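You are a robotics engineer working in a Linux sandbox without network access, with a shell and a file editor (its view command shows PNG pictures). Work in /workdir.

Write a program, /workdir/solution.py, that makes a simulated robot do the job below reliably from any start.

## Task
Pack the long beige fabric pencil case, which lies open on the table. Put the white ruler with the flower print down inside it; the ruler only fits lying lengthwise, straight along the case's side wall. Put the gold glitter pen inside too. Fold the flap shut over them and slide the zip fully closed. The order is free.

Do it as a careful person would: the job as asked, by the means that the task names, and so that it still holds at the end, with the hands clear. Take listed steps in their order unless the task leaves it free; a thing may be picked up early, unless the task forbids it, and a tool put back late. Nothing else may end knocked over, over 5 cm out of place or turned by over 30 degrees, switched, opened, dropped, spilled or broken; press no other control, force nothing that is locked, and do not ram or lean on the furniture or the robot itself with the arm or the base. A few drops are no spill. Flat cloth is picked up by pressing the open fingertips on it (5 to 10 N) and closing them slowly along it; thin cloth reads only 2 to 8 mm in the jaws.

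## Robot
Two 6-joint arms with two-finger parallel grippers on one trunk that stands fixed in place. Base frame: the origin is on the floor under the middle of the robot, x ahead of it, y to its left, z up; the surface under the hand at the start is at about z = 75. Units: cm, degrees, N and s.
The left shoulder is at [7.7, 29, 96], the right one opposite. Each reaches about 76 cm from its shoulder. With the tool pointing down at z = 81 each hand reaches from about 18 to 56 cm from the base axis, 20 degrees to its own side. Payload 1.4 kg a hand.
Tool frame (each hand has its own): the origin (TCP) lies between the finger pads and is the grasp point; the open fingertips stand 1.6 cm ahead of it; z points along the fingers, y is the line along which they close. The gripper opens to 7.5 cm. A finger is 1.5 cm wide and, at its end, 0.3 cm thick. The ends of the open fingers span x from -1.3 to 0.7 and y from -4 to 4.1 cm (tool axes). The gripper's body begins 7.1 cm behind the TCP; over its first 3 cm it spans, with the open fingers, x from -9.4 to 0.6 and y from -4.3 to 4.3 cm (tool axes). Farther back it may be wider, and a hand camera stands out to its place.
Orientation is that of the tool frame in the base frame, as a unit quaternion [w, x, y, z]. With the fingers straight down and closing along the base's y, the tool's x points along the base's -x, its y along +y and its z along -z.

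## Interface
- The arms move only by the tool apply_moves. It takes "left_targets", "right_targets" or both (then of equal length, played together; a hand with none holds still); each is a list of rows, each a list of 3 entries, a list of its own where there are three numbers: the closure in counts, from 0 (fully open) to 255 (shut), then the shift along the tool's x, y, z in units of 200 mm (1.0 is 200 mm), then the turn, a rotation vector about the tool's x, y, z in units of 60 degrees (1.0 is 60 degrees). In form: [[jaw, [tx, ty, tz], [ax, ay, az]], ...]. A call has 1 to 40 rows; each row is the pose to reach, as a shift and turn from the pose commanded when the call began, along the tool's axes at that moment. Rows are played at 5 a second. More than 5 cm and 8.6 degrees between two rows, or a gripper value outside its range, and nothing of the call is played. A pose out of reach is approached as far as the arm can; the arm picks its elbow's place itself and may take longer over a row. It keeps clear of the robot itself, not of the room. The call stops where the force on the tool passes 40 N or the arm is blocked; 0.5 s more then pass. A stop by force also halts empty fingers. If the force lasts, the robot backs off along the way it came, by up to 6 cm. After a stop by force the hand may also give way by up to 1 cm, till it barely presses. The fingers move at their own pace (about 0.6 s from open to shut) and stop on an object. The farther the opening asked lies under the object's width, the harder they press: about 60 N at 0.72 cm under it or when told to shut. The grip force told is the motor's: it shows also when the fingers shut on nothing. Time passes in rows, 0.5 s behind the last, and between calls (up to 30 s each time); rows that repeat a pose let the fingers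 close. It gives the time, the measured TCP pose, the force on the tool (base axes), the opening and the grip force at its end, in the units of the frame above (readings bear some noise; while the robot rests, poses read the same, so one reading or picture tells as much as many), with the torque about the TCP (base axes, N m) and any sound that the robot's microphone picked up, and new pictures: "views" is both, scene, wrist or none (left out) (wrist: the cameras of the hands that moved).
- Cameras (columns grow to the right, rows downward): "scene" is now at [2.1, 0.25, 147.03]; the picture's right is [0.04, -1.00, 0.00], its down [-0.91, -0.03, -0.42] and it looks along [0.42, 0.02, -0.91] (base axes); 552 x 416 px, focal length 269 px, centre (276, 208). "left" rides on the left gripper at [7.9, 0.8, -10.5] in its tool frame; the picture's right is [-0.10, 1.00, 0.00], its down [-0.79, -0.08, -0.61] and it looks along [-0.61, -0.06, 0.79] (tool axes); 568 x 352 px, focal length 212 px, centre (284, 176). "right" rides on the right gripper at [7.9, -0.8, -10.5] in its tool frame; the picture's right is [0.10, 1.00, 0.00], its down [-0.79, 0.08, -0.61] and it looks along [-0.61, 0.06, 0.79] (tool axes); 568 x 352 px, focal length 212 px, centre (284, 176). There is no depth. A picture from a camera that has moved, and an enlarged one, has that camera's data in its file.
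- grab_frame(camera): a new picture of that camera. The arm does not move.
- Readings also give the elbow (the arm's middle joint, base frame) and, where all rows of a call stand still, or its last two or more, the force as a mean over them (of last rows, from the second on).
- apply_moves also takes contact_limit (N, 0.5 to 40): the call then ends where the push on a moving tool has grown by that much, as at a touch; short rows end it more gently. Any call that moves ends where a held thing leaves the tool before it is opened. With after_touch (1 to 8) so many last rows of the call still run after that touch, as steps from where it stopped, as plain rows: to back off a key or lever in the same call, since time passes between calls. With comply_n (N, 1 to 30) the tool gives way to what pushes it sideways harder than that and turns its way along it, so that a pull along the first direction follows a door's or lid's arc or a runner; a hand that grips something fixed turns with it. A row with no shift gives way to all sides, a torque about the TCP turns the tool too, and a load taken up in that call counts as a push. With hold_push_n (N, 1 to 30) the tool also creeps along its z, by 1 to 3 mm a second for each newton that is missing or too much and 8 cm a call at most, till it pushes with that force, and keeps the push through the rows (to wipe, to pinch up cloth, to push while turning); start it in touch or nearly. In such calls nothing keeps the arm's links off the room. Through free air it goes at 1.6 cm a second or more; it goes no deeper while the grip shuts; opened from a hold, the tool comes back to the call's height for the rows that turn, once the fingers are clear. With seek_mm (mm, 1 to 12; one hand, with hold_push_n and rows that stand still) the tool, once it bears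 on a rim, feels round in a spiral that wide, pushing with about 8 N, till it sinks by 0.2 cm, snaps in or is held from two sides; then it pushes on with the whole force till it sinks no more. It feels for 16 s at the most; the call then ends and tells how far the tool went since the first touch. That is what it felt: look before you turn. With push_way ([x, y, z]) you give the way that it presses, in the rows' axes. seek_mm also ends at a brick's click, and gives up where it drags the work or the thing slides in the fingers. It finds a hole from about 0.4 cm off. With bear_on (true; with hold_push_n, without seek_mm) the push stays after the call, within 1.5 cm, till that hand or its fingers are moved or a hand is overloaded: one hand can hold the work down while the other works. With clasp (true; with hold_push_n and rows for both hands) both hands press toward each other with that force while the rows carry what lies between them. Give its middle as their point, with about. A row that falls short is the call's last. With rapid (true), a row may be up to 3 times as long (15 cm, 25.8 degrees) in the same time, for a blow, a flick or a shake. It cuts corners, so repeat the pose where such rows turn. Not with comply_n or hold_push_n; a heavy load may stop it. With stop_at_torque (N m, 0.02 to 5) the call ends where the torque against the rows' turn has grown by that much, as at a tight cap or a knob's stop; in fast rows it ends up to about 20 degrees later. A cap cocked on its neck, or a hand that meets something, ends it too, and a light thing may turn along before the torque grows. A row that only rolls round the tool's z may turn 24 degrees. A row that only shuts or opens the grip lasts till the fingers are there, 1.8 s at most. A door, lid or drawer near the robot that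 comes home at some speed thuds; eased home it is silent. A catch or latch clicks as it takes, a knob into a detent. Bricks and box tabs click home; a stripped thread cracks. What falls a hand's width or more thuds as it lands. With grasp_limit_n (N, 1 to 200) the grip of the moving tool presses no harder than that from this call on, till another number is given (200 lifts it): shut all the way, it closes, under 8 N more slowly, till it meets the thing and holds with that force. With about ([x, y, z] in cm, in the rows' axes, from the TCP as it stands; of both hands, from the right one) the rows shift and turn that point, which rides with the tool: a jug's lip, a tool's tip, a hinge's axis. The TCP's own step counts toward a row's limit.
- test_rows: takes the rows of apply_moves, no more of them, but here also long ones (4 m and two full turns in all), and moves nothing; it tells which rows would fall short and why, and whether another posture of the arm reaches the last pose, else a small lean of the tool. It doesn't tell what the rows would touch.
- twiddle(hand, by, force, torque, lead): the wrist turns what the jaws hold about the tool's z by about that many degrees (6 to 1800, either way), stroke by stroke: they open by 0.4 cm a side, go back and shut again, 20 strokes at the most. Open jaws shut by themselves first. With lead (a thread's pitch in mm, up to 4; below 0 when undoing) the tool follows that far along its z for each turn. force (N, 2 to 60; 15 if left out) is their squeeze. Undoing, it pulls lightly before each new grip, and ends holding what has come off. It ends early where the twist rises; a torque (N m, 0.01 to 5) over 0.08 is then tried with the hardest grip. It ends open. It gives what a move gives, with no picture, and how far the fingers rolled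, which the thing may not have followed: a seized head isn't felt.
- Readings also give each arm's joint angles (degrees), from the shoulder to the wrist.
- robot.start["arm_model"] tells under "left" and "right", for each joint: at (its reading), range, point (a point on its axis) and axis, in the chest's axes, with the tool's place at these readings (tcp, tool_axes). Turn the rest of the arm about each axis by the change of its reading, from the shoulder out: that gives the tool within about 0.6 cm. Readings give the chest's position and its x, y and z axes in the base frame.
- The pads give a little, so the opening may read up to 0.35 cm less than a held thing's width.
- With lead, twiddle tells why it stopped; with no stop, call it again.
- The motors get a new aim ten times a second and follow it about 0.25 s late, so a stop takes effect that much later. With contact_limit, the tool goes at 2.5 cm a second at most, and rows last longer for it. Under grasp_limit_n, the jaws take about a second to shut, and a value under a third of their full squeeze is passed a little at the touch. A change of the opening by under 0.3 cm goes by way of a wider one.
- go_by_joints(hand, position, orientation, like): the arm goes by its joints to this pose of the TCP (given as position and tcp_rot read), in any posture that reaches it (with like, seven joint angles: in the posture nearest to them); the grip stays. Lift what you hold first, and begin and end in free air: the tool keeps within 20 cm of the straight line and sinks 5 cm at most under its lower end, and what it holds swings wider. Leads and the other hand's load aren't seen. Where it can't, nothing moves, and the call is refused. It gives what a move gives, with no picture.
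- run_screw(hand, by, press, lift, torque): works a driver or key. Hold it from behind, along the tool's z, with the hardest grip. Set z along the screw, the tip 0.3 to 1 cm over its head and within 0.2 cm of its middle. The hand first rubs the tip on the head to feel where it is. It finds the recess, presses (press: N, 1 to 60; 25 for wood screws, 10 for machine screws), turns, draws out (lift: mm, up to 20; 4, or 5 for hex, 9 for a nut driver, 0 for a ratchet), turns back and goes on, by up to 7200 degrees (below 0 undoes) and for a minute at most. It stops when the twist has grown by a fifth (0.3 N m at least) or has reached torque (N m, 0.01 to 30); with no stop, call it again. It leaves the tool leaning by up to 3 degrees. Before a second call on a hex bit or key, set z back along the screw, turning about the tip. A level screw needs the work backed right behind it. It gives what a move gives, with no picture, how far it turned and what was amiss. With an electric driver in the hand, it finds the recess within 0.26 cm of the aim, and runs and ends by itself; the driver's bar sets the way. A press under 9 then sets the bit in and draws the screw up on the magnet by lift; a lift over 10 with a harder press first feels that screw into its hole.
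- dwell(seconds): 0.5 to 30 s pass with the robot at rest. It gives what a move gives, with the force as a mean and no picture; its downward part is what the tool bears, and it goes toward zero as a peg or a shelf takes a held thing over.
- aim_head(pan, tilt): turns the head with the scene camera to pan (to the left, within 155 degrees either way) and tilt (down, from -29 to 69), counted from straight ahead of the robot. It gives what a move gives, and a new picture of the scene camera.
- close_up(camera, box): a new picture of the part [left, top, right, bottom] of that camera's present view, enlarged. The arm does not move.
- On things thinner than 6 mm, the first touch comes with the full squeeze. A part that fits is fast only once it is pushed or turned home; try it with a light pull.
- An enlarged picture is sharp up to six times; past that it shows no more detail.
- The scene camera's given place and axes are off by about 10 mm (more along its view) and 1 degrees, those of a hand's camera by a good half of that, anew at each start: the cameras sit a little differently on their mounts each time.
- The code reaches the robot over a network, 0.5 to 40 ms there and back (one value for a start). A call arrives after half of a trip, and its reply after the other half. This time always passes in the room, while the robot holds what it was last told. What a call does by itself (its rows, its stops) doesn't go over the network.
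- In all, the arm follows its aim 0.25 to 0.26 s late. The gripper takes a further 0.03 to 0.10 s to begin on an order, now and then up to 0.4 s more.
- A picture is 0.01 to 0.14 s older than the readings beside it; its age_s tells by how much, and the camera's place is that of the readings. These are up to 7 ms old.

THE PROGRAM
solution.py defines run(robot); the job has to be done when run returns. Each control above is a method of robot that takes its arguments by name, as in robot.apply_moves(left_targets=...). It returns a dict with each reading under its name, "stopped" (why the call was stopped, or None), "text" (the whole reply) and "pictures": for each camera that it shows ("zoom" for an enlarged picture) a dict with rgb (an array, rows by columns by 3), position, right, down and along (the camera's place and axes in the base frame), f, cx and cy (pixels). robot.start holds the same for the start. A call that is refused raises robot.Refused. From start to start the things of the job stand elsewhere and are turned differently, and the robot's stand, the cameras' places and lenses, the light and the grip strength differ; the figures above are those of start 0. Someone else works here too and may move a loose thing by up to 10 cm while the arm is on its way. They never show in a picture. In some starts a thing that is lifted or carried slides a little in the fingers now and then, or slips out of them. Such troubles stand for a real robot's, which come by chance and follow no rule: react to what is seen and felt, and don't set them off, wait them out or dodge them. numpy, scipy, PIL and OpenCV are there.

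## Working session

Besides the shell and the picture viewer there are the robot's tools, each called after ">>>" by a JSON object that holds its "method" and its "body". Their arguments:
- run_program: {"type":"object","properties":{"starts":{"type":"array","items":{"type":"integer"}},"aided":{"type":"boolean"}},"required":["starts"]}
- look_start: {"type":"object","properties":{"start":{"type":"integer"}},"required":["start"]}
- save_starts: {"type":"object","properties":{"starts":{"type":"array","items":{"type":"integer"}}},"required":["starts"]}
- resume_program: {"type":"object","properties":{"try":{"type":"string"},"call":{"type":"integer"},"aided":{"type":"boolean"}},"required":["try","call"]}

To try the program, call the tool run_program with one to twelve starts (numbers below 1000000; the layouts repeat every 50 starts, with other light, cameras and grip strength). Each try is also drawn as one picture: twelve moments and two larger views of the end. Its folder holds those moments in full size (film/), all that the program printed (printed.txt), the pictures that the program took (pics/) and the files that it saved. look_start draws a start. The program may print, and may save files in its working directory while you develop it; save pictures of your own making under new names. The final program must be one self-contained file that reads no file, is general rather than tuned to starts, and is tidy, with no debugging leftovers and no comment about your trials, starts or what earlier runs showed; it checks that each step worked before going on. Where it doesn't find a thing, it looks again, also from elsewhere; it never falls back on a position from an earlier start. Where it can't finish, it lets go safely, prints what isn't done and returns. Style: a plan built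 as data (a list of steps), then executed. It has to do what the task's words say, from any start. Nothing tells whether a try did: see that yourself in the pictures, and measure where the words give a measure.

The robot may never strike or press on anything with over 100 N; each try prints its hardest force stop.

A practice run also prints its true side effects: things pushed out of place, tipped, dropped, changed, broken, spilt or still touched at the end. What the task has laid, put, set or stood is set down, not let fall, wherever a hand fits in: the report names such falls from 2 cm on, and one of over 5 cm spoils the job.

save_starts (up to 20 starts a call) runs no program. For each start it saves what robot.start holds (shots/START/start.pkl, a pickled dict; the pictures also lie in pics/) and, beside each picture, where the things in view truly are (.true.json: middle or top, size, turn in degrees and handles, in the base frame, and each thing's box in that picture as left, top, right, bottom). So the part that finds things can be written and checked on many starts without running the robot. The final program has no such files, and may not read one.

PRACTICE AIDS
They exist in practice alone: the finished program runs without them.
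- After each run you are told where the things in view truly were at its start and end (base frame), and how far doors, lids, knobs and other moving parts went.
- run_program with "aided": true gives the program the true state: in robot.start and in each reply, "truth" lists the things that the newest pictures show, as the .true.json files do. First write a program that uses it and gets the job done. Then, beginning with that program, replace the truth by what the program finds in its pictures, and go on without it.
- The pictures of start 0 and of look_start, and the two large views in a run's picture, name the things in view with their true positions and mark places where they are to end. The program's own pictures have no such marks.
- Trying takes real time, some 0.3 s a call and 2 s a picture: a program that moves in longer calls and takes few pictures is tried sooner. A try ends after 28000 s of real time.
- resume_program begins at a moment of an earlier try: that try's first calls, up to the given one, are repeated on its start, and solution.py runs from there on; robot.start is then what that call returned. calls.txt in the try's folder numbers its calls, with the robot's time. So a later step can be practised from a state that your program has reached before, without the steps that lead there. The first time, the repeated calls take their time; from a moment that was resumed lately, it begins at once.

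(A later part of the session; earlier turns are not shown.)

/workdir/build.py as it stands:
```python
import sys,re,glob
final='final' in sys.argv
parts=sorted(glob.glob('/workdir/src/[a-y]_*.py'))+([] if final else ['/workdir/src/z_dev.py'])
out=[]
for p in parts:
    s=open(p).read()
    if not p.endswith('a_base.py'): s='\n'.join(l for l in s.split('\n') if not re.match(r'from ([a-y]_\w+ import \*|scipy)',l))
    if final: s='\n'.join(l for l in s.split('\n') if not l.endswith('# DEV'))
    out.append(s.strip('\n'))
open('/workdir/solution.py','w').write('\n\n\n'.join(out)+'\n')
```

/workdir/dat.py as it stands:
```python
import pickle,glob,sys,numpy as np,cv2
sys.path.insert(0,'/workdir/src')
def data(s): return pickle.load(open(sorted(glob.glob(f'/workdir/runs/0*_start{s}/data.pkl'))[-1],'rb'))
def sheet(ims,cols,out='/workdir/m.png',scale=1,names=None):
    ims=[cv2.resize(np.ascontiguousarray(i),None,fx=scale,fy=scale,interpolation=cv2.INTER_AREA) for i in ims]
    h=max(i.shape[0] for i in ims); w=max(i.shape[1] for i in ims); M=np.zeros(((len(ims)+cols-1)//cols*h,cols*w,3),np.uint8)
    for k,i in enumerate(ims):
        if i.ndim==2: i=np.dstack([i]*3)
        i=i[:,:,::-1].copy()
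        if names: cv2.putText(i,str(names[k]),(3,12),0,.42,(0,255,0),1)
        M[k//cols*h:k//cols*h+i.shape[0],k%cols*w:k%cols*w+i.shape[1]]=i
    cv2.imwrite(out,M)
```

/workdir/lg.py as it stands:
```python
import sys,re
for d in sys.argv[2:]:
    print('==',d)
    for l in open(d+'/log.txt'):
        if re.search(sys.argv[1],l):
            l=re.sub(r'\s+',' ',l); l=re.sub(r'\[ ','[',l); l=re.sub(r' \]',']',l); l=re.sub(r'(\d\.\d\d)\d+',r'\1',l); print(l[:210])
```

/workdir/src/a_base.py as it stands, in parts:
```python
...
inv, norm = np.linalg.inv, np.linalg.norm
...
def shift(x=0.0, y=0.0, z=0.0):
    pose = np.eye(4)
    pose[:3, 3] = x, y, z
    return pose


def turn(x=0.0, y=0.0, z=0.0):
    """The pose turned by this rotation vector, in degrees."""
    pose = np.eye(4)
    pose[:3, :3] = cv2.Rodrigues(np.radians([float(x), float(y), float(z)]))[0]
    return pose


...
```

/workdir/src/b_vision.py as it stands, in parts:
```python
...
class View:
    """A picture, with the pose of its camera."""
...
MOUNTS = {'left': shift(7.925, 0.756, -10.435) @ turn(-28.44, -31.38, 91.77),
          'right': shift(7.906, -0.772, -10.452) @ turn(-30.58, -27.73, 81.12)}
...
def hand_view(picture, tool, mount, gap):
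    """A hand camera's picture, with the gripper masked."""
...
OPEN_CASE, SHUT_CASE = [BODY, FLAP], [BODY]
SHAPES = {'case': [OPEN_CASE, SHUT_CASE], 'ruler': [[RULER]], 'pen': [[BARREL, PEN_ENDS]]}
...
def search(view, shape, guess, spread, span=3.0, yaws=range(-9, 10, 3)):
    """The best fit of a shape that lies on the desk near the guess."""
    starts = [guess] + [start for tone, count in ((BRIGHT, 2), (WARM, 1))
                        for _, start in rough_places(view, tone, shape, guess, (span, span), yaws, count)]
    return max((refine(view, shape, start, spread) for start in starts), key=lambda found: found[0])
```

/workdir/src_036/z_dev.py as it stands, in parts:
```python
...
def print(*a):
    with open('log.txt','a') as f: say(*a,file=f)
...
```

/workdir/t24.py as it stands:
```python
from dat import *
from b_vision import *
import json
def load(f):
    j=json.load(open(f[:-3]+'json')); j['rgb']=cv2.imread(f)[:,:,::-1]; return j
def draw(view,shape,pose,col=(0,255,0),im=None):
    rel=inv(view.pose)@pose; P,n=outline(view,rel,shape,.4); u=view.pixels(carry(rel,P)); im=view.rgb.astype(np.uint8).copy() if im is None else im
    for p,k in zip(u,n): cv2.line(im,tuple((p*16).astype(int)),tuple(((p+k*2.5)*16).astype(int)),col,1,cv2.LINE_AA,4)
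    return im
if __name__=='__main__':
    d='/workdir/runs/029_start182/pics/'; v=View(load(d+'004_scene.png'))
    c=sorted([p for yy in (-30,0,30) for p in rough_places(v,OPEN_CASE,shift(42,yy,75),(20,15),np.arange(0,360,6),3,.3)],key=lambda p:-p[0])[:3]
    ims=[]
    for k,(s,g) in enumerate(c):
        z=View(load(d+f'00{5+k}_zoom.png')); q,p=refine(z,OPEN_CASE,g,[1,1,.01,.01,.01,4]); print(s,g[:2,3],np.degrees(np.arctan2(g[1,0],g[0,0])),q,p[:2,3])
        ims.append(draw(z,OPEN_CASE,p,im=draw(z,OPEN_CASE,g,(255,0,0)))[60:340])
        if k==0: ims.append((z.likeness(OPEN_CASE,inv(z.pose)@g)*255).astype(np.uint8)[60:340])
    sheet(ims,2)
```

>>> {"method": "run_program", "body": {"starts": [302,304,306,308,310,312,315,317,319,321]}}

```text
start 302: the program ran to its end; ended at 339 s after 178 calls; force stops 0; side effects: none; picture: runs/038_start302/film.png
truly, at the start (base frame, cm): floral ruler middle [38.1, 26.3, 75.1], turned -178.0 degrees; pencil case top [42.9, 8.8, 75.3], turned 60.0 degrees; glitter pen middle [32.8, -13.0, 75.6], turned 117.0 degrees; pencil case flap middle [45.7, 7.2, 78.9], turned to 110.0 degrees (shut 0.0, open 110.0); pencil case zip middle [39.1, 2.2, 79.5], slid to 16.0 (shut 0.0, open 16.0); key ring middle [48.7, 18.2, 76.9], turned to -0.2 degrees (shut -5.0, open 110.0); pencil case middle [42.9, 8.8, 77.0], turned 60.0 degrees; rubber stamp middle [60.0, 44.0, 78.9], turned -90.0 degrees; zebra bookmark middle [63.3, -17.2, 76.5], turned -90.0 degrees; bird bookmark middle [65.2, -11.6, 76.5], turned -90.0 degrees
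truly, at the end (base frame, cm): pencil case top [42.8, 8.9, 75.3], turned 61.0 degrees; pencil case flap middle [43.9, 8.3, 78.7], turned to -0.0 degrees (shut 0.0, open 110.0); pencil case zip middle [46.8, 16.3, 79.5], slid to 0.0 (shut 0.0, open 16.0); rubber stamp middle [60.0, 44.0, 78.9], turned -90.0 degrees; stapler arm middle [60.5, 58.8, 79.1], turned to -0.0 degrees (shut 0.0, open 9.0)
truly, parts that move: pencil case flap turns from 0 (shut) to 110 (open) degrees: 110 at the start, -0 to 110 on the way, -0 at the end; pencil case zip slides from 0 (shut) to 160 (open) mm: 160 at the start, -0 to 160 on the way, 0 at the end; key ring turns from -5 (shut) to 110 (open) degrees: -0.2 at the start, -3.8 to -0.2 on the way, -3.8 at the end; stapler arm turns from 0 (shut) to 9 (open) degrees: -0 at the start, -0 to -0 on the way, -0 at the end; pen button slides from 0 (shut) to 4 (open) mm: -0 at the start, -0 to -0 on the way, -0 at the end; letter scale tare button slides from 0 (shut) to 2 (open) mm: -0 at the start, -0 to -0 on the way, -0 at the end
The ruler and the pen are in the case, and its zip is closed.

start 304: the program ran to its end; ended at 350 s after 214 calls; force stops 0; side effects: none; picture: runs/038_start304/film.png
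truly, at the start (base frame, cm): floral ruler middle [29.7, 19.5, 75.1], turned 79.0 degrees; pencil case top [41.5, -11.4, 75.3], turned 45.0 degrees; glitter pen middle [35.9, -28.4, 75.6], turned 124.0 degrees; pencil case flap middle [43.8, -13.6, 78.9], turned to 110.0 degrees (shut 0.0, open 110.0); pencil case zip middle [36.2, -16.8, 79.5], slid to 16.0 (shut 0.0, open 16.0); pencil case middle [41.5, -11.4, 77.0], turned 45.0 degrees; key ring middle [49.5, -3.7, 76.9], turned to -0.2 degrees (shut -5.0, open 110.0); zebra bookmark middle [58.3, -22.2, 76.5], turned -90.0 degrees; wrapped craft mat middle [58.1, -33.9, 75.1], turned -91.0 degrees; bird bookmark middle [60.2, -16.6, 76.5], turned -90.0 degrees; wrapped notebook middle [62.4, -20.1, 75.8], turned -90.0 degrees; bear sticky note pack middle [57.6, -43.0, 75.2], turned -90.0 degrees; pencil middle [64.2, -28.4, 75.4], turned -180.0 degrees; glue tape roller middle [64.8, -33.3, 75.7], turned -90.0 degrees; tape dispenser middle [66.0, 6.5, 78.6], turned -4.0 degrees; heart corner bookmark middle [68.1, -23.6, 76.6], turned -90.0 degrees
truly, at the end (base frame, cm): floral ruler middle [41.2, -10.4, 75.4], turned -48.0 degrees; pencil case top [41.2, -11.0, 75.3], turned 43.0 degrees; pencil case flap middle [42.1, -11.9, 78.7], turned to -0.0 degrees (shut 0.0, open 110.0); pencil case zip middle [47.4, -5.3, 79.5], slid to 0.0 (shut 0.0, open 16.0); stapler arm middle [55.5, 53.8, 79.1], turned to -0.0 degrees (shut 0.0, open 9.0); rubber stamp middle [55.0, 39.0, 78.9], turned -90.0 degrees; stapler middle [55.5, 54.0, 76.6], turned -84.0 degrees; rose badge blank middle [56.0, 67.5, 75.3], turned -90.0 degrees
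truly, parts that move: pencil case flap turns from 0 (shut) to 110 (open) degrees: 110 at the start, -0 to 110 on the way, -0 at the end; pencil case zip slides from 0 (shut) to 160 (open) mm: 160 at the start, -0 to 160 on the way, 0 at the end; key ring turns from -5 (shut) to 110 (open) degrees: -0.2 at the start, -3.4 to -0.2 on the way, -3.4 at the end; stapler arm turns from 0 (shut) to 9 (open) degrees: -0 at the start, -0 to -0 on the way, -0 at the end; pen button slides from 0 (shut) to 4 (open) mm: -0 at the start, -0 to -0 on the way, -0 at the end; letter scale tare button slides from 0 (shut) to 2 (open) mm: -0 at the start, -0 to -0 on the way, -0 at the end
Trying to put the pen into the case: the pen is not where it was
The ruler and the pen are in the case, and its zip is closed.

start 306: the program ran to its end; ended at 346 s after 197 calls; force stops 0; side effects: none; picture: runs/038_start306/film.png
truly, at the start (base frame, cm): floral ruler middle [28.5, 6.6, 75.1], turned -169.0 degrees; pencil case top [38.9, -4.9, 75.3], turned -94.0 degrees; glitter pen middle [46.1, -28.1, 75.6], turned -150.0 degrees; pencil case flap middle [35.7, -4.7, 78.9], turned to 110.0 degrees (shut 0.0, open 110.0); pencil case zip middle [39.5, 2.6, 79.5], slid to 16.0 (shut 0.0, open 16.0); key ring middle [37.7, -15.9, 76.9], turned to -0.2 degrees (shut -5.0, open 110.0); pencil case middle [38.9, -4.9, 77.0], turned -94.0 degrees; zebra bookmark middle [58.3, -17.2, 76.5], turned -90.0 degrees; bird bookmark middle [60.2, -11.6, 76.5], turned -90.0 degrees; wrapped craft mat middle [58.1, -28.9, 75.1], turned -91.0 degrees; wrapped notebook middle [62.4, -15.1, 75.8], turned -90.0 degrees; pencil middle [64.2, -23.4, 75.4], turned -180.0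 degrees; bear sticky note pack middle [57.6, -38.0, 75.2], turned -90.0 degrees; glue tape roller middle [64.8, -28.3, 75.7], turned -90.0 degrees; heart corner bookmark middle [68.1, -18.6, 76.6], turned -90.0 degrees
truly, at the end (base frame, cm): floral ruler middle [38.2, -5.8, 75.4], turned 177.0 degrees; pencil case top [38.8, -5.4, 75.3], turned -93.0 degrees; pencil case flap middle [37.5, -5.3, 78.7], turned to -0.0 degrees (shut 0.0, open 110.0); pencil case zip middle [38.3, -13.8, 79.5], slid to 0.0 (shut 0.0, open 16.0); rubber stamp middle [55.0, 44.0, 78.9], turned -90.0 degrees; stapler arm middle [55.5, 58.8, 79.1], turned to -0.0 degrees (shut 0.0, open 9.0); stapler middle [55.5, 59.0, 76.6], turned -84.0 degrees; key ring middle [37.8, -16.3, 76.8], turned to -3.6 degrees (shut -5.0, open 110.0); clear sticky note pack middle [56.7, -58.0, 75.2], turned -90.0 degrees; bear sticky note pack middle [57.6, -38.0, 75.2], turned -90.0 degrees; cat index tab pack middle [59.6, -45.7, 75.2], turned -89.0 degrees
truly, parts that move: pencil case flap turns from 0 (shut) to 110 (open) degrees: 110 at the start, -0 to 110 on the way, -0 at the end; pencil case zip slides from 0 (shut) to 160 (open) mm: 160 at the start, -0 to 160 on the way, 0 at the end; key ring turns from -5 (shut) to 110 (open) degrees: -0.2 at the start, -3.6 to -0.2 on the way, -3.6 at the end; stapler arm turns from 0 (shut) to 9 (open) degrees: -0 at the start, -0 to -0 on the way, -0 at the end; pen button slides from 0 (shut) to 4 (open) mm: -0 at the start, -0 to -0 on the way, -0 at the end
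The ruler and the pen are in the case, and its zip is closed.

start 308: the program ran to its end; ended at 510 s after 282 calls; force stops 0; side effects: none; picture: runs/038_start308/film.png
truly, at the start (base frame, cm): floral ruler middle [47.4, 17.9, 75.1], turned -98.0 degrees; pencil case top [33.4, -10.2, 75.3], turned -98.0 degrees; glitter pen middle [32.3, -27.9, 75.6], turned -99.0 degrees; pencil case flap middle [30.2, -9.8, 78.9], turned to 110.0 degrees (shut 0.0, open 110.0); pencil case zip middle [34.5, -2.7, 79.5], slid to 16.0 (shut 0.0, open 16.0); key ring middle [31.5, -21.1, 76.9], turned to -0.2 degrees (shut -5.0, open 110.0); pencil case middle [33.4, -10.2, 77.0], turned -98.0 degrees; zebra bookmark middle [58.3, -22.2, 76.5], turned -90.0 degrees; wrapped craft mat middle [58.1, -33.9, 75.1], turned -91.0 degrees; bird bookmark middle [60.2, -16.6, 76.5], turned -90.0 degrees; bear sticky note pack middle [57.6, -43.0, 75.2], turned -90.0 degrees; wrapped notebook middle [62.4, -20.1, 75.8], turned -90.0 degrees; pencil middle [64.2, -28.4, 75.4], turned -180.0 degrees; glue tape roller middle [64.8, -33.3, 75.7], turned -90.0 degrees; tape dispenser middle [66.0, 6.5, 78.6], turned -4.0 degrees
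truly, at the end (base frame, cm): pencil case top [33.2, -10.7, 75.3], turned -98.0 degrees; pencil case flap middle [32.0, -10.5, 78.7], turned to -0.0 degrees (shut 0.0, open 110.0); pencil case zip middle [32.0, -19.0, 79.5], slid to 0.0 (shut 0.0, open 16.0); stapler arm middle [55.5, 53.8, 79.1], turned to -0.0 degrees (shut 0.0, open 9.0); rubber stamp middle [55.0, 39.0, 78.9], turned -90.0 degrees; stapler middle [55.5, 54.0, 76.6], turned -84.0 degrees; bear sticky note pack middle [57.6, -43.0, 75.2], turned -90.0 degrees; rose badge blank middle [56.0, 67.5, 75.3], turned -90.0 degrees; clear sticky note pack middle [56.7, -63.0, 75.2], turned -90.0 degrees
truly, parts that move: pencil case flap turns from 0 (shut) to 110 (open) degrees: 110 at the start, -0 to 110 on the way, -0 at the end; pencil case zip slides from 0 (shut) to 160 (open) mm: 160 at the start, -0 to 160 on the way, 0 at the end; key ring turns from -5 (shut) to 110 (open) degrees: -0.2 at the start, -5 to -0 on the way, -5 at the end; stapler arm turns from 0 (shut) to 9 (open) degrees: -0 at the start, -0 to -0 on the way, -0 at the end; pen button slides from 0 (shut) to 4 (open) mm: -0 at the start, -0 to -0 on the way, -0 at the end; letter scale tare button slides from 0 (shut) to 2 (open) mm: -0 at the start, -0 to -0 on the way, -0 at the end; top pedestal drawer slides from 0 (shut) to 455 (open) mm: 0 at the start, 0 to 0 on the way, 0 at the end; print key slides from 0 (shut) to 2 (open) mm: -0 at the start, -0 to -0 on the way, -0 at the end
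Trying to close the zip: the slider has not moved on
The ruler and the pen are in the case, and its zip is closed.

start 310: the program ran to its end; ended at 390 s after 219 calls; force stops 0; side effects: none; picture: runs/038_start310/film.png
truly, at the start (base frame, cm): floral ruler middle [32.7, 22.0, 75.1], turned 60.0 degrees; pencil case top [39.4, -9.3, 75.3], turned -148.0 degrees; glitter pen middle [29.6, -26.3, 75.6], turned -29.0 degrees; pencil case flap middle [37.7, -6.6, 78.9], turned to 110.0 degrees (shut 0.0, open 110.0); key ring middle [29.8, -14.8, 76.9], turned to -0.2 degrees (shut -5.0, open 110.0); pen button middle [23.2, -22.7, 75.5], slid to -0.0 (shut 0.0, open 0.4); pencil case middle [39.4, -9.3, 77.0], turned -148.0 degrees; zebra bookmark middle [58.3, -22.2, 76.5], turned -90.0 degrees; bird bookmark middle [60.2, -16.6, 76.5], turned -90.0 degrees; wrapped craft mat middle [58.1, -33.9, 75.1], turned -91.0 degrees; wrapped notebook middle [62.4, -20.1, 75.8], turned -90.0 degrees; pencil middle [64.2, -28.4, 75.4], turned -180.0 degrees; bear sticky note pack middle [57.6, -43.0, 75.2], turned -90.0 degrees; glue tape roller middle [64.8, -33.3, 75.7], turned -90.0 degrees; heart corner bookmark middle [68.1, -23.6, 76.6], turned -90.0 degrees; metal feather bookmark middle [69.6, -17.4, 76.6], turned -90.0 degrees
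truly, at the end (base frame, cm): pencil case top [38.9, -9.4, 75.3], turned -149.0 degrees; pencil case flap middle [38.3, -8.3, 78.7], turned to -0.0 degrees (shut 0.0, open 110.0); pencil case zip middle [31.7, -13.7, 79.5], slid to 0.0 (shut 0.0, open 16.0); key ring middle [29.3, -14.6, 76.8], turned to -3.7 degrees (shut -5.0, open 110.0); bear sticky note pack middle [57.6, -43.0, 75.2], turned -90.0 degrees; stapler arm middle [55.5, 53.8, 79.1], turned to -0.0 degrees (shut 0.0, open 9.0); clear sticky note pack middle [56.7, -63.0, 75.2], turned -90.0 degrees; cat index tab pack middle [59.6, -50.7, 75.2], turned -89.0 degrees; stapler middle [55.5, 54.0, 76.6], turned -84.0 degrees; rubber stamp middle [55.0, 39.0, 78.9], turned -90.0 degrees; wrapped craft mat middle [58.1, -33.9, 75.1], turned -91.0 degrees
truly, parts that move: pencil case flap turns from 0 (shut) to 110 (open) degrees: 110 at the start, -0 to 110 on the way, -0 at the end; key ring turns from -5 (shut) to 110 (open) degrees: -0.2 at the start, -3.7 to -0.2 on the way, -3.7 at the end; pen button slides from 0 (shut) to 4 (open) mm: -0 at the start, -0 to -0 on the way, -0 at the end; stapler arm turns from 0 (shut) to 9 (open) degrees: -0 at the start, -0 to -0 on the way, -0 at the end; pencil case zip slides from 0 (shut) to 160 (open) mm: 160 at the start, -0 to 160 on the way, 0 at the end; letter scale tare button slides from 0 (shut) to 2 (open) mm: -0 at the start, -0 to -0 on the way, -0 at the end
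The ruler and the pen are in the case, and its zip is closed.

start 312: the program ran to its end; ended at 358 s after 203 calls; force stops 0; side effects: none; picture: runs/038_start312/film.png
truly, at the start (base frame, cm): floral ruler middle [40.7, 25.4, 75.1], turned 121.0 degrees; pencil case top [39.6, 2.6, 75.3], turned -122.0 degrees; glitter pen middle [26.3, -6.5, 75.6], turned 88.0 degrees; pencil case flap middle [36.9, 4.3, 78.9], turned to 110.0 degrees (shut 0.0, open 110.0); key ring middle [33.4, -6.6, 76.9], turned to -0.2 degrees (shut -5.0, open 110.0); pencil case middle [39.6, 2.6, 77.0], turned -122.0 degrees; zebra bookmark middle [58.3, -12.2, 76.5], turned -90.0 degrees; bird bookmark middle [60.2, -6.6, 76.5], turned -90.0 degrees; wrapped craft mat middle [58.1, -23.9, 75.1], turned -91.0 degrees; tape dispenser middle [66.0, 16.5, 78.6], turned -4.0 degrees; wrapped notebook middle [62.4, -10.1, 75.8], turned -90.0 degrees
truly, at the end (base frame, cm): pencil case top [39.2, 2.4, 75.3], turned -122.0 degrees; pencil case flap middle [38.2, 3.0, 78.7], turned to -0.0 degrees (shut 0.0, open 110.0); pencil case zip middle [34.8, -4.8, 79.5], slid to 0.0 (shut 0.0, open 16.0); rubber stamp middle [55.0, 49.0, 78.9], turned -90.0 degrees; stapler arm middle [55.5, 63.8, 79.1], turned to -0.0 degrees (shut 0.0, open 9.0); stapler middle [55.5, 64.0, 76.6], turned -84.0 degrees; clear sticky note pack middle [56.7, -53.0, 75.2], turned -90.0 degrees
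truly, parts that move: pencil case flap turns from 0 (shut) to 110 (open) degrees: 110 at the start, -0 to 110 on the way, -0 at the end; key ring turns from -5 (shut) to 110 (open) degrees: -0.2 at the start, -3.9 to -0.2 on the way, -3.9 at the end; stapler arm turns from 0 (shut) to 9 (open) degrees: -0 at the start, -0 to -0 on the way, -0 at the end; pencil case zip slides from 0 (shut) to 160 (open) mm: 160 at the start, -0 to 160 on the way, 0 at the end; pen button slides from 0 (shut) to 4 (open) mm: -0 at the start, -0 to -0 on the way, -0 at the end; letter scale tare button slides from 0 (shut) to 2 (open) mm: -0 at the start, -0 to -0 on the way, -0 at the end
Trying to put the pen into the case: the pen is not where it was
The ruler and the pen are in the case, and its zip is closed.

start 315: the program ran to its end; ended at 485 s after 303 calls; force stops 0; side effects: none; picture: runs/038_start315/film.png
truly, at the start (base frame, cm): floral ruler middle [41.2, 23.9, 75.1], turned 176.0 degrees; pencil case top [45.7, 3.6, 75.3], turned 91.0 degrees; glitter pen middle [44.5, -18.4, 75.6], turned 27.0 degrees; pencil case flap middle [48.9, 3.7, 78.9], turned to 110.0 degrees (shut 0.0, open 110.0); key ring middle [45.8, 14.7, 76.9], turned to -0.2 degrees (shut -5.0, open 110.0); pencil case middle [45.7, 3.6, 77.0], turned 91.0 degrees; zebra bookmark middle [58.3, -17.1, 76.5], turned -90.0 degrees; bird bookmark middle [60.2, -11.5, 76.5], turned -90.0 degrees; tape dispenser middle [66.0, 11.5, 78.6], turned -4.0 degrees; wrapped notebook middle [62.4, -15.1, 75.8], turned -90.0 degrees; rubber stamp middle [55.0, 44.0, 78.9], turned -90.0 degrees; wrapped craft mat middle [58.1, -28.9, 75.1], turned -91.0 degrees
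truly, at the end (base frame, cm): pencil case top [46.7, 3.4, 75.3], turned 90.0 degrees; pencil case flap middle [48.0, 3.4, 78.7], turned to -0.0 degrees (shut 0.0, open 110.0); pencil case zip middle [46.6, -4.2, 79.5], slid to 16.0 (shut 0.0, open 16.0); rubber stamp middle [55.0, 44.0, 78.9], turned -90.0 degrees; stapler arm middle [55.5, 58.9, 79.1], turned to -0.0 degrees (shut 0.0, open 9.0); stapler middle [55.5, 59.0, 76.6], turned -84.0 degrees; clear sticky note pack middle [56.7, -58.0, 75.2], turned -90.0 degrees; bear sticky note pack middle [57.6, -38.0, 75.2], turned -90.0 degrees; cat index tab pack middle [59.6, -45.7, 75.2], turned -89.0 degrees
truly, parts that move: pencil case flap turns from 0 (shut) to 110 (open) degrees: 110 at the start, -0 to 110 on the way, -0 at the end; key ring turns from -5 (shut) to 110 (open) degrees: -0.2 at the start, -3.5 to -0.2 on the way, -3.5 at the end; stapler arm turns from 0 (shut) to 9 (open) degrees: -0 at the start, -0 to -0 on the way, -0 at the end; pencil case zip slides from 0 (shut) to 160 (open) mm: 160 at the start, 160 to 160 on the way, 160 at the end; pen button slides from 0 (shut) to 4 (open) mm: -0 at the start, -0 to -0 on the way, -0 at the end; letter scale tare button slides from 0 (shut) to 2 (open) mm: -0 at the start, -0 to -0 on the way, -0 at the end
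Trying to put the ruler into the case: the ruler does not go in
Trying to put the pen into the case: the right arm stopped short: stopped in row 6 (right hand): the held thing left the tool; the commanded pose is now the measured one
Trying to fold the flap shut: the flap is not shut
Trying to fold the flap shut: the flap is not shut
Trying to fold the flap shut: the flap is not shut
Trying to fold the flap shut: the flap is not shut
Not done: fold the flap shut; close the zip; leave the case in its place

start 317: the program ran to its end; ended at 347 s after 184 calls; force stops 0; side effects: none; picture: runs/038_start317/film.png
truly, at the start (base frame, cm): floral ruler middle [32.8, 8.1, 75.1], turned 29.0 degrees; pencil case top [48.3, -9.2, 75.3], turned 109.0 degrees; glitter pen middle [40.6, -27.8, 75.6], turned 87.0 degrees; pencil case flap middle [51.3, -8.2, 78.9], turned to 110.0 degrees (shut 0.0, open 110.0); key ring middle [45.1, 1.4, 76.9], turned to -0.2 degrees (shut -5.0, open 110.0); pencil case middle [48.3, -9.2, 77.0], turned 109.0 degrees; zebra bookmark middle [63.3, -17.2, 76.5], turned -90.0 degrees; bird bookmark middle [65.2, -11.6, 76.5], turned -90.0 degrees; wrapped craft mat middle [63.1, -28.9, 75.1], turned -91.0 degrees; wrapped notebook middle [67.4, -15.1, 75.8], turned -90.0 degrees
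truly, at the end (base frame, cm): pencil case top [48.0, -9.2, 75.3], turned 108.0 degrees; pencil case flap middle [49.2, -8.9, 78.7], turned to -0.0 degrees (shut 0.0, open 110.0); pencil case zip middle [45.4, -1.2, 79.5], slid to 0.0 (shut 0.0, open 16.0); rubber stamp middle [60.0, 44.0, 78.9], turned -90.0 degrees; stapler arm middle [60.5, 58.8, 79.1], turned to -0.0 degrees (shut 0.0, open 9.0); stapler middle [60.5, 59.0, 76.6], turned -84.0 degrees
truly, parts that move: pencil case flap turns from 0 (shut) to 110 (open) degrees: 110 at the start, -0 to 110 on the way, -0 at the end; key ring turns from -5 (shut) to 110 (open) degrees: -0.2 at the start, -3.7 to -0.2 on the way, -3.7 at the end; stapler arm turns from 0 (shut) to 9 (open) degrees: -0 at the start, -0 to -0 on the way, -0 at the end; pencil case zip slides from 0 (shut) to 160 (open) mm: 160 at the start, -0 to 160 on the way, 0 at the end; pen button slides from 0 (shut) to 4 (open) mm: -0 at the start, -0 to -0 on the way, -0 at the end
The ruler and the pen are in the case, and its zip is closed.

start 319: the program ran to its end; ended at 354 s after 203 calls; force stops 0; side effects: none; picture: runs/038_start319/film.png
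truly, at the start (base frame, cm): floral ruler middle [35.9, 26.8, 75.1], turned -171.0 degrees; pencil case top [40.1, 5.1, 75.3], turned 3.0 degrees; glitter pen middle [36.1, -23.0, 75.6], turned -19.0 degrees; pencil case flap middle [40.3, 1.9, 78.9], turned to 110.0 degrees (shut 0.0, open 110.0); pencil case zip middle [32.5, 4.7, 79.5], slid to 16.0 (shut 0.0, open 16.0); pen button middle [29.1, -20.7, 75.5], slid to -0.0 (shut 0.0, open 0.4); pencil case middle [40.1, 5.1, 77.0], turned 3.0 degrees; zebra bookmark middle [58.3, -17.1, 76.5], turned -90.0 degrees; bird bookmark middle [60.2, -11.5, 76.5], turned -90.0 degrees; rubber stamp middle [55.0, 44.0, 78.9], turned -90.0 degrees; wrapped notebook middle [62.4, -15.1, 75.8], turned -90.0 degrees; wrapped craft mat middle [58.1, -28.9, 75.1], turned -91.0 degrees; tape dispenser middle [66.0, 11.5, 78.6], turned -4.0 degrees; letter scale tare button middle [62.9, 42.5, 76.9], slid to -0.0 (shut 0.0, open 0.2); pencil middle [64.2, -23.4, 75.4], turned -180.0 degrees; heart corner bookmark middle [68.1, -18.5, 76.6], turned -90.0 degrees
truly, at the end (base frame, cm): pencil case top [40.1, 5.4, 75.3], turned 5.0 degrees; pencil case flap middle [40.2, 4.2, 78.7], turned to -0.0 degrees (shut 0.0, open 110.0); pencil case zip middle [48.5, 6.2, 79.5], slid to 0.0 (shut 0.0, open 16.0); rubber stamp middle [55.0, 44.0, 78.9], turned -90.0 degrees; stapler arm middle [55.5, 58.9, 79.1], turned to -0.0 degrees (shut 0.0, open 9.0); stapler middle [55.5, 59.0, 76.6], turned -84.0 degrees; clear sticky note pack middle [56.7, -58.0, 75.2], turned -90.0 degrees
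truly, parts that move: pencil case flap turns from 0 (shut) to 110 (open) degrees: 110 at the start, -0 to 110 on the way, -0 at the end; pencil case zip slides from 0 (shut) to 160 (open) mm: 160 at the start, -0 to 160 on the way, 0 at the end; pen button slides from 0 (shut) to 4 (open) mm: -0 at the start, -0 to -0 on the way, -0 at the end; letter scale tare button slides from 0 (shut) to 2 (open) mm: -0 at the start, -0 to -0 on the way, -0 at the end; stapler arm turns from 0 (shut) to 9 (open) degrees: -0 at the start, -0 to -0 on the way, -0 at the end; key ring turns from -5 (shut) to 110 (open) degrees: -0.2 at the start, -4.1 to -0.2 on the way, -4.1 at the end
The ruler and the pen are in the case, and its zip is closed.

start 321: the program ran to its end; ended at 347 s after 188 calls; force stops 0; side effects: none; picture: runs/038_start321/film.png
truly, at the start (base frame, cm): floral ruler middle [35.8, 31.1, 75.1], turned 6.0 degrees; pencil case top [44.0, 5.8, 75.3], turned -52.0 degrees; glitter pen middle [33.9, -0.4, 75.6], turned -96.0 degrees; pencil case flap middle [41.5, 3.8, 78.9], turned to 110.0 degrees (shut 0.0, open 110.0); pencil case zip middle [39.3, 11.8, 79.5], slid to 16.0 (shut 0.0, open 16.0); pen button middle [34.7, 6.9, 75.5], slid to -0.0 (shut 0.0, open 0.4); pencil case middle [44.0, 5.8, 77.0], turned -52.0 degrees; key ring middle [50.6, -3.1, 76.9], turned to -0.2 degrees (shut -5.0, open 110.0); zebra bookmark middle [63.3, -12.1, 76.5], turned -90.0 degrees; bird bookmark middle [65.2, -6.5, 76.5], turned -90.0 degrees; wrapped craft mat middle [63.1, -23.9, 75.1], turned -91.0 degrees; rubber stamp middle [60.0, 49.0, 78.9], turned -90.0 degrees; tape dispenser middle [71.0, 16.5, 78.6], turned -4.0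 degrees; wrapped notebook middle [67.4, -10.1, 75.8], turned -90.0 degrees; pencil middle [69.2, -18.4, 75.4], turned -180.0 degrees; bear sticky note pack middle [62.6, -33.0, 75.2], turned -90.0 degrees
truly, at the end (base frame, cm): pencil case top [44.1, 5.4, 75.3], turned -53.0 degrees; pencil case flap middle [43.1, 4.6, 78.7], turned to -0.0 degrees (shut 0.0, open 110.0); pencil case zip middle [49.2, -1.3, 79.5], slid to 0.0 (shut 0.0, open 16.0); rubber stamp middle [60.0, 49.0, 78.9], turned -90.0 degrees; clear sticky note pack middle [61.7, -53.0, 75.2], turned -90.0 degrees
truly, parts that move: pencil case flap turns from 0 (shut) to 110 (open) degrees: 110 at the start, -0 to 110 on the way, -0 at the end; pencil case zip slides from 0 (shut) to 160 (open) mm: 160 at the start, -0 to 160 on the way, 0 at the end; pen button slides from 0 (shut) to 4 (open) mm: -0 at the start, -0 to -0 on the way, -0 at the end; key ring turns from -5 (shut) to 110 (open) degrees: -0.2 at the start, -3.9 to -0.2 on the way, -3.9 at the end; letter scale tare button slides from 0 (shut) to 2 (open) mm: -0 at the start, -0 to -0 on the way, -0 at the end; stapler arm turns from 0 (shut) to 9 (open) degrees: -0 at the start, -0 to -0 on the way, -0 at the end
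The ruler and the pen are in the case, and its zip is closed.
```

```bash
cd /workdir && ls runs/038_start315/pics/*.png | tr '\n' ' ' | sed 's#runs/038_start315/pics/##g'; echo; tail -42 runs/038_start315/calls.txt | cut -c1-170; python -c "
from dat import *
fs=[f for f in sorted(glob.glob('runs/038_start315/pics/*.png')) if 'left' in f or 'right' in f][-6:]
sheet([cv2.imread(f)[:,:,::-1] for f in fs],3,names=[f[-14:] for f in fs])"
```

```text
000_left.png 000_right.png 000_scene.png 004_scene.png 005_zoom.png 006_zoom.png 007_zoom.png 008_zoom.png 009_zoom.png 010_zoom.png 012_zoom.png 015_left.png 017_left.png 020_left.png 022_left.png 025_left.png 029_right.png 031_right.png 034_right.png 037_right.png 039_right.png 045_left.png 049_left.png 062_left.png 072_left.png 076_right.png 092_scene.png 093_zoom.png 094_zoom.png 095_zoom.png 096_zoom.png 097_zoom.png 098_zoom.png 099_zoom.png 103_right.png 106_right.png 117_right.png 127_right.png 131_left.png 141_right.png 146_right.png 163_scene.png 164_zoom.png 165_zoom.png 166_zoom.png 167_zoom.png 168_zoom.png 169_zoom.png 171_right.png 174_right.png 184_right.png 197_left.png 208_left.png 219_left.png 227_scene.png 228_zoom.png 229_zoom.png 230_zoom.png 231_zoom.png 233_left.png 245_left.png 256_left.png 264_scene.png 265_zoom.png 266_zoom.png 267_zoom.png 268_zoom.png 270_left.png 282_left.png 293_left.png 301_scene.png 302_zoom.png 303_zoom.png 304_zoom.png 305_zoom.png 307_left.png 322_left.png 334_left.png 
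262 423.9 s apply_moves
263 431.0 s apply_moves
264 431.7 s apply_moves
265 432.8 s aim_head
266 433.1 s close_up
267 433.5 s close_up
268 434.0 s close_up
269 434.6 s close_up
270 442.2 s apply_moves
271 442.2 s grab_frame
272 443.9 s apply_moves
273 444.6 s apply_moves
274 445.3 s apply_moves
275 446.1 s apply_moves
276 447.6 s apply_moves
277 448.8 s apply_moves
278 449.5 s apply_moves
279 450.8 s apply_moves
280 451.5 s apply_moves
281 453.2 s apply_moves
282 454.6 s apply_moves
283 456.1 s apply_moves
284 457.1 s apply_moves
285 457.1 s grab_frame
286 461.5 s apply_moves
287 462.5 s apply_moves
288 463.2 s apply_moves
289 464.0 s apply_moves
290 464.7 s apply_moves
291 466.4 s apply_moves
292 467.4 s apply_moves
293 468.1 s apply_moves
294 469.4 s apply_moves
295 471.0 s apply_moves
296 472.2 s apply_moves
297 472.2 s grab_frame
298 474.0 s dwell
299 475.1 s apply_moves
300 476.9 s apply_moves
301 477.6 s apply_moves
302 484.6 s apply_moves
303 485.3 s apply_moves
```

View /workdir/m.png

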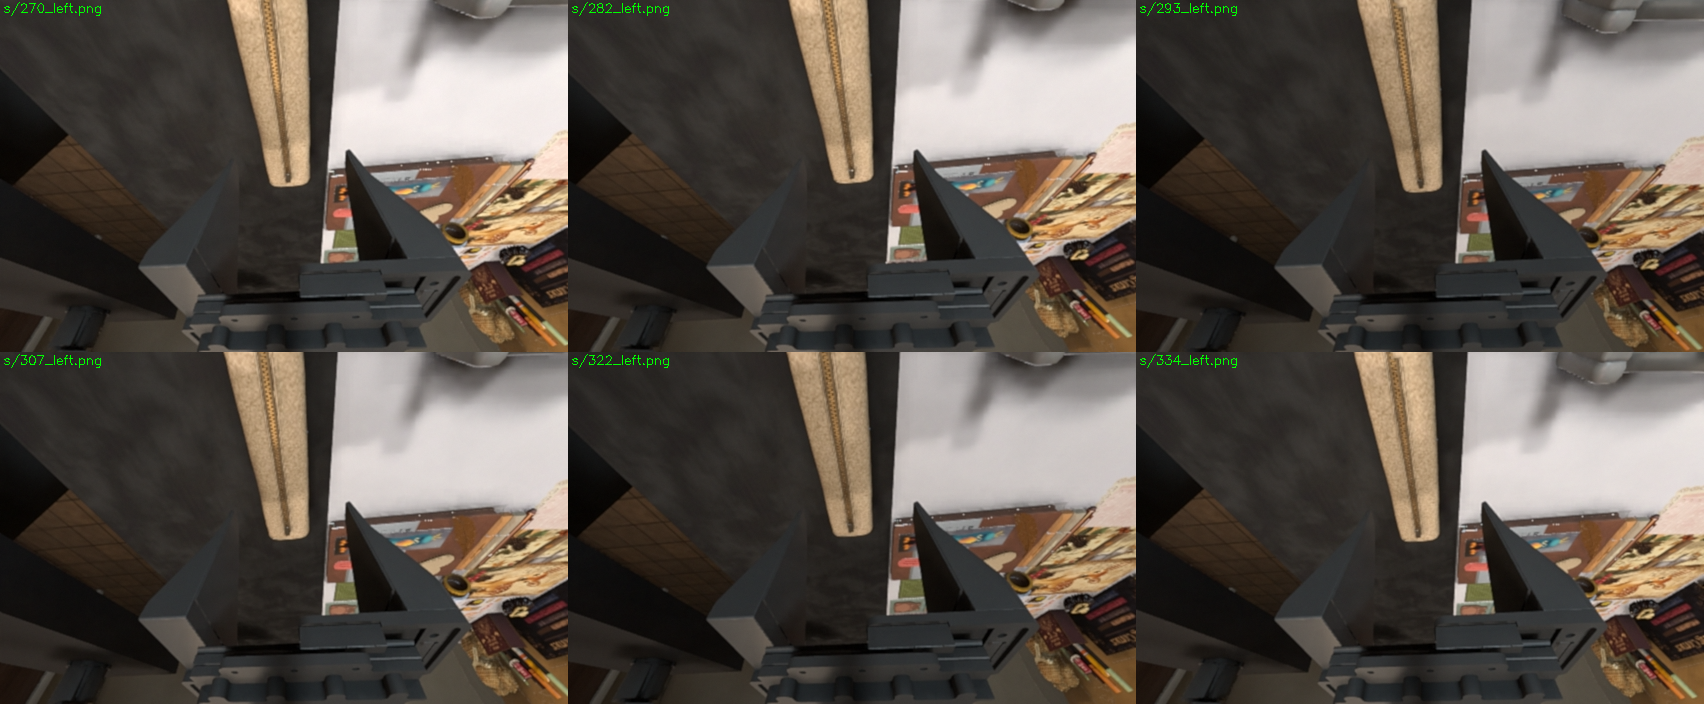

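```bash
cd /workdir && cp solution.py final_038.py && python build.py
```

```text
(no output)
```

>>> {"method": "run_program", "body": {"starts": [315,308], "aided": true}}

```text
start 315: the program ran to its end; ended at 360 s after 251 calls; force stops 0; side effects: none; picture: runs/039_start315/film.png
truly, at the start (base frame, cm): floral ruler middle [41.2, 23.9, 75.1], turned 176.0 degrees; pencil case top [45.7, 3.6, 75.3], turned 91.0 degrees; glitter pen middle [44.5, -18.4, 75.6], turned 27.0 degrees; pencil case flap middle [48.9, 3.7, 78.9], turned to 110.0 degrees (shut 0.0, open 110.0); key ring middle [45.8, 14.7, 76.9], turned to -0.2 degrees (shut -5.0, open 110.0); pencil case middle [45.7, 3.6, 77.0], turned 91.0 degrees; zebra bookmark middle [58.3, -17.1, 76.5], turned -90.0 degrees; bird bookmark middle [60.2, -11.5, 76.5], turned -90.0 degrees; tape dispenser middle [66.0, 11.5, 78.6], turned -4.0 degrees; wrapped notebook middle [62.4, -15.1, 75.8], turned -90.0 degrees; rubber stamp middle [55.0, 44.0, 78.9], turned -90.0 degrees; wrapped craft mat middle [58.1, -28.9, 75.1], turned -91.0 degrees
truly, at the end (base frame, cm): floral ruler middle [45.3, 3.0, 75.4], turned -2.0 degrees; pencil case top [45.8, 3.2, 75.3], turned 88.0 degrees; pencil case flap middle [47.0, 3.1, 78.7], turned to -0.0 degrees (shut 0.0, open 110.0); pencil case zip middle [46.1, 11.6, 79.5], slid to 0.0 (shut 0.0, open 16.0); clear sticky note pack middle [56.7, -58.0, 75.2], turned -90.0 degrees; bear sticky note pack middle [57.6, -38.0, 75.2], turned -90.0 degrees; cat index tab pack middle [59.6, -45.7, 75.2], turned -89.0 degrees
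truly, parts that move: pencil case flap turns from 0 (shut) to 110 (open) degrees: 110 at the start, -0 to 110 on the way, -0 at the end; key ring turns from -5 (shut) to 110 (open) degrees: -0.2 at the start, -4.7 to -0.2 on the way, -4.7 at the end; stapler arm turns from 0 (shut) to 9 (open) degrees: -0 at the start, -0 to -0 on the way, -0 at the end; pencil case zip slides from 0 (shut) to 160 (open) mm: 160 at the start, -0 to 160 on the way, 0 at the end; pen button slides from 0 (shut) to 4 (open) mm: -0 at the start, -0 to -0 on the way, -0 at the end; letter scale tare button slides from 0 (shut) to 2 (open) mm: -0 at the start, -0 to -0 on the way, -0 at the end

start 308: the program ran to its end; ended at 585 s after 414 calls; force stops 0; side effects: none; picture: runs/039_start308/film.png
truly, at the start (base frame, cm): floral ruler middle [47.4, 17.9, 75.1], turned -98.0 degrees; pencil case top [33.4, -10.2, 75.3], turned -98.0 degrees; glitter pen middle [32.3, -27.9, 75.6], turned -99.0 degrees; pencil case flap middle [30.2, -9.8, 78.9], turned to 110.0 degrees (shut 0.0, open 110.0); pencil case zip middle [34.5, -2.7, 79.5], slid to 16.0 (shut 0.0, open 16.0); key ring middle [31.5, -21.1, 76.9], turned to -0.2 degrees (shut -5.0, open 110.0); pencil case middle [33.4, -10.2, 77.0], turned -98.0 degrees; zebra bookmark middle [58.3, -22.2, 76.5], turned -90.0 degrees; wrapped craft mat middle [58.1, -33.9, 75.1], turned -91.0 degrees; bird bookmark middle [60.2, -16.6, 76.5], turned -90.0 degrees; bear sticky note pack middle [57.6, -43.0, 75.2], turned -90.0 degrees; wrapped notebook middle [62.4, -20.1, 75.8], turned -90.0 degrees; pencil middle [64.2, -28.4, 75.4], turned -180.0 degrees; glue tape roller middle [64.8, -33.3, 75.7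], turned -90.0 degrees; tape dispenser middle [66.0, 6.5, 78.6], turned -4.0 degrees
truly, at the end (base frame, cm): pencil case top [32.9, -10.9, 75.3], turned -96.0 degrees; pencil case flap middle [31.6, -10.8, 78.7], turned to -0.0 degrees (shut 0.0, open 110.0); pencil case zip middle [32.0, -19.3, 79.5], slid to 0.0 (shut 0.0, open 16.0); key ring middle [31.3, -21.9, 76.9], turned to -0.8 degrees (shut -5.0, open 110.0); bear sticky note pack middle [57.6, -43.0, 75.2], turned -90.0 degrees; clear sticky note pack middle [56.7, -63.0, 75.2], turned -90.0 degrees
truly, parts that move: pencil case flap turns from 0 (shut) to 110 (open) degrees: 110 at the start, -0 to 110 on the way, -0 at the end; pencil case zip slides from 0 (shut) to 160 (open) mm: 160 at the start, -0 to 160 on the way, 0 at the end; key ring turns from -5 (shut) to 110 (open) degrees: -0.2 at the start, -0.8 to 7.4 on the way, -0.8 at the end; stapler arm turns from 0 (shut) to 9 (open) degrees: -0 at the start, -0 to -0 on the way, -0 at the end; pen button slides from 0 (shut) to 4 (open) mm: -0 at the start, -0 to -0 on the way, -0 at the end; letter scale tare button slides from 0 (shut) to 2 (open) mm: -0 at the start, -0 to -0 on the way, -0 at the end
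[424] close_zip: the slider has not moved on
[499] close_zip: the slider has not moved on
```

```bash
cd /workdir && cat > t42.py <<'E'
from t24 import *
ims=[];names=[]
for n in (197,208,219,245,256,282,293,334):
    p=load(f'runs/038_start315/pics/{n}_left.png'); v0=View(p); tool=v0.pose@inv(MOUNTS['left'])
    v=hand_view(p,tool,MOUNTS['left'],7.5)
    q,pose=search(v,SHUT_CASE if n>197 else OPEN_CASE,shift(46.5,3.4,75)@turn(z=90),[2,2,1,3,3,4],5)
    fits=[search(v,s,pose,[1,1,.25,.7,.7,3],2) for s in SHAPES['case']]
    print(n,round(q,2),[(round(a,2),(inv(pose)@b)[:3,3].round(2)) for a,b in fits])
    ims.append(draw(v,OPEN_CASE,fits[0][1])[:230,150:420]); names.append(n)
sheet(ims,4,names=names,scale=1.5)
E
python t42.py; python lg.py 'calib|mount|pressed|sight case' runs/039_start315 | cut -c1-190
```

```text
197 0.96 [(0.98, array([-0.03, -0.  , -0.03])), (0.89, array([ 0.22, -0.03,  0.16]))]
208 1.0 [(0.93, array([ 0.27, -0.04,  0.16])), (1.0, array([ 0.05, -0.  ,  0.04]))]
219 1.0 [(0.91, array([ 0.42, -0.09,  0.2 ])), (1.0, array([ 0.01, -0.  ,  0.01]))]
245 1.0 [(0.95, array([-0.1 ,  0.01, -0.08])), (1.0, array([ 0., -0.,  0.]))]
256 1.0 [(0.95, array([ 0.16, -0.02,  0.1 ])), (1.0, array([ 0.05, -0.  ,  0.03]))]
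282 1.0 [(0.95, array([ 0.19, -0.03,  0.12])), (1.0, array([ 0., -0.,  0.]))]
293 1.0 [(0.95, array([ 0.23, -0.03,  0.15])), (1.0, array([ 0.01, -0.  ,  0.01]))]
334 1.0 [(0.93, array([ 0.43, -0.09,  0.28])), (1.0, array([ 0.01, -0.  ,  0.01]))]
== runs/039_start315
mount 0.98 
mount 0.97 
calibration [0.6 0.2 1.1 1.9 -0.2 0.9 -0.3 0.2 1. 0.9 1.7 2.8 0.2 2.5 0.9] q [0.98 0.99 0.99 0.98 0.94 0.96 0.96 1. 0.98 0.98] res [1.3 0.8 1.3 1.2 0.9 1.1 1. 0.8 1.2 0.7] 
calibration [0.7 0.4 0.9 2.3 -0.3 0.9 -0.3 0.1 1.2 0.6 1.9 3.3 0.3 2.6 1.] q [0.97 0.99 1. 0.98 0.93 0.96 0.95 1. 0.97 0.98] res [1.1 0.6 0.8 0.8 0.6 1.7 0.7 2.4 1. 0.7] 
 sight case r q 0.89 change [-0.28 -0.18 0.2] [0.12 0.45 0.82] err [0.11 -0.98 -0.2] 
 sight case r q 1.00 change [-0.07 0.2 -0.2] [-0.04 -0.2 -1.33] err [-0.17 -1.07 -0.01] 
 sight case l q 0.99 change [-0.27 -0.23 -0.09] [-0.07 0.26 -1.18] err [0.1 -1.04 0.08] 
 sight case l q 1.00 change [0.4 -0.09 0.21] [-0. -0.19 -0.14] err [-0.29 -0.85 -0.12] 
 [204s] pressed [-0.1 -0.89 3.39] F [0.6, -0.5, 9.4] l gap 0.00 miss [0. 0. 0.] | case [-0.29 -0.85 -0.12] -1 t0 flap -0.0 zip 16.0 
 sight case l q 1.00 change [-0.18 0.07 0.02] [0.03 -0.06 -0.17] err [-0.11 -0.92 -0.15] 
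 sight case l q 0.97 change [-0.12 0.36 -0.03] [-0.04 -0.09 0.72] err [-0.01 -1.28 -0.12] 
 sight case l q 1.00 change [0.26 0.21 -0.03] [-0.01 0.21 -0.65] err [-0.26 -1.49 -0.09] 
 sight case r q 0.97 change [-0.15 -0.35 -0.13] [0.08 -0.33 0.12] err [-0.19 -1.25 0.04] 
 sight case l q 0.95 change [-0.15 0.02 0.06] [-0.02 0.05 -0.87] err [-0.04 -1.27 -0.02] 
 sight case r q 0.98 change [0.24 -0.12 -0.12] [-0.15 0.07 0.32] err [-0.28 -1.16 0.1] 
 sight case r q 1.00 change [-0.3 0.11 -0.] [-0.01 0.11 -0.47] err [0.02 -1.27 0.1] 
 sight case l q 0.97 change [0.18 -0.26 -0.05] [0. 0.15 0.21] err [0.04 -1.1 0.15] 
 sight case l q 0.96 change [-0.12 0.25 0.16] [0.03 -0.06 -0.48] err [0.08 -1.25 -0.01] 
```

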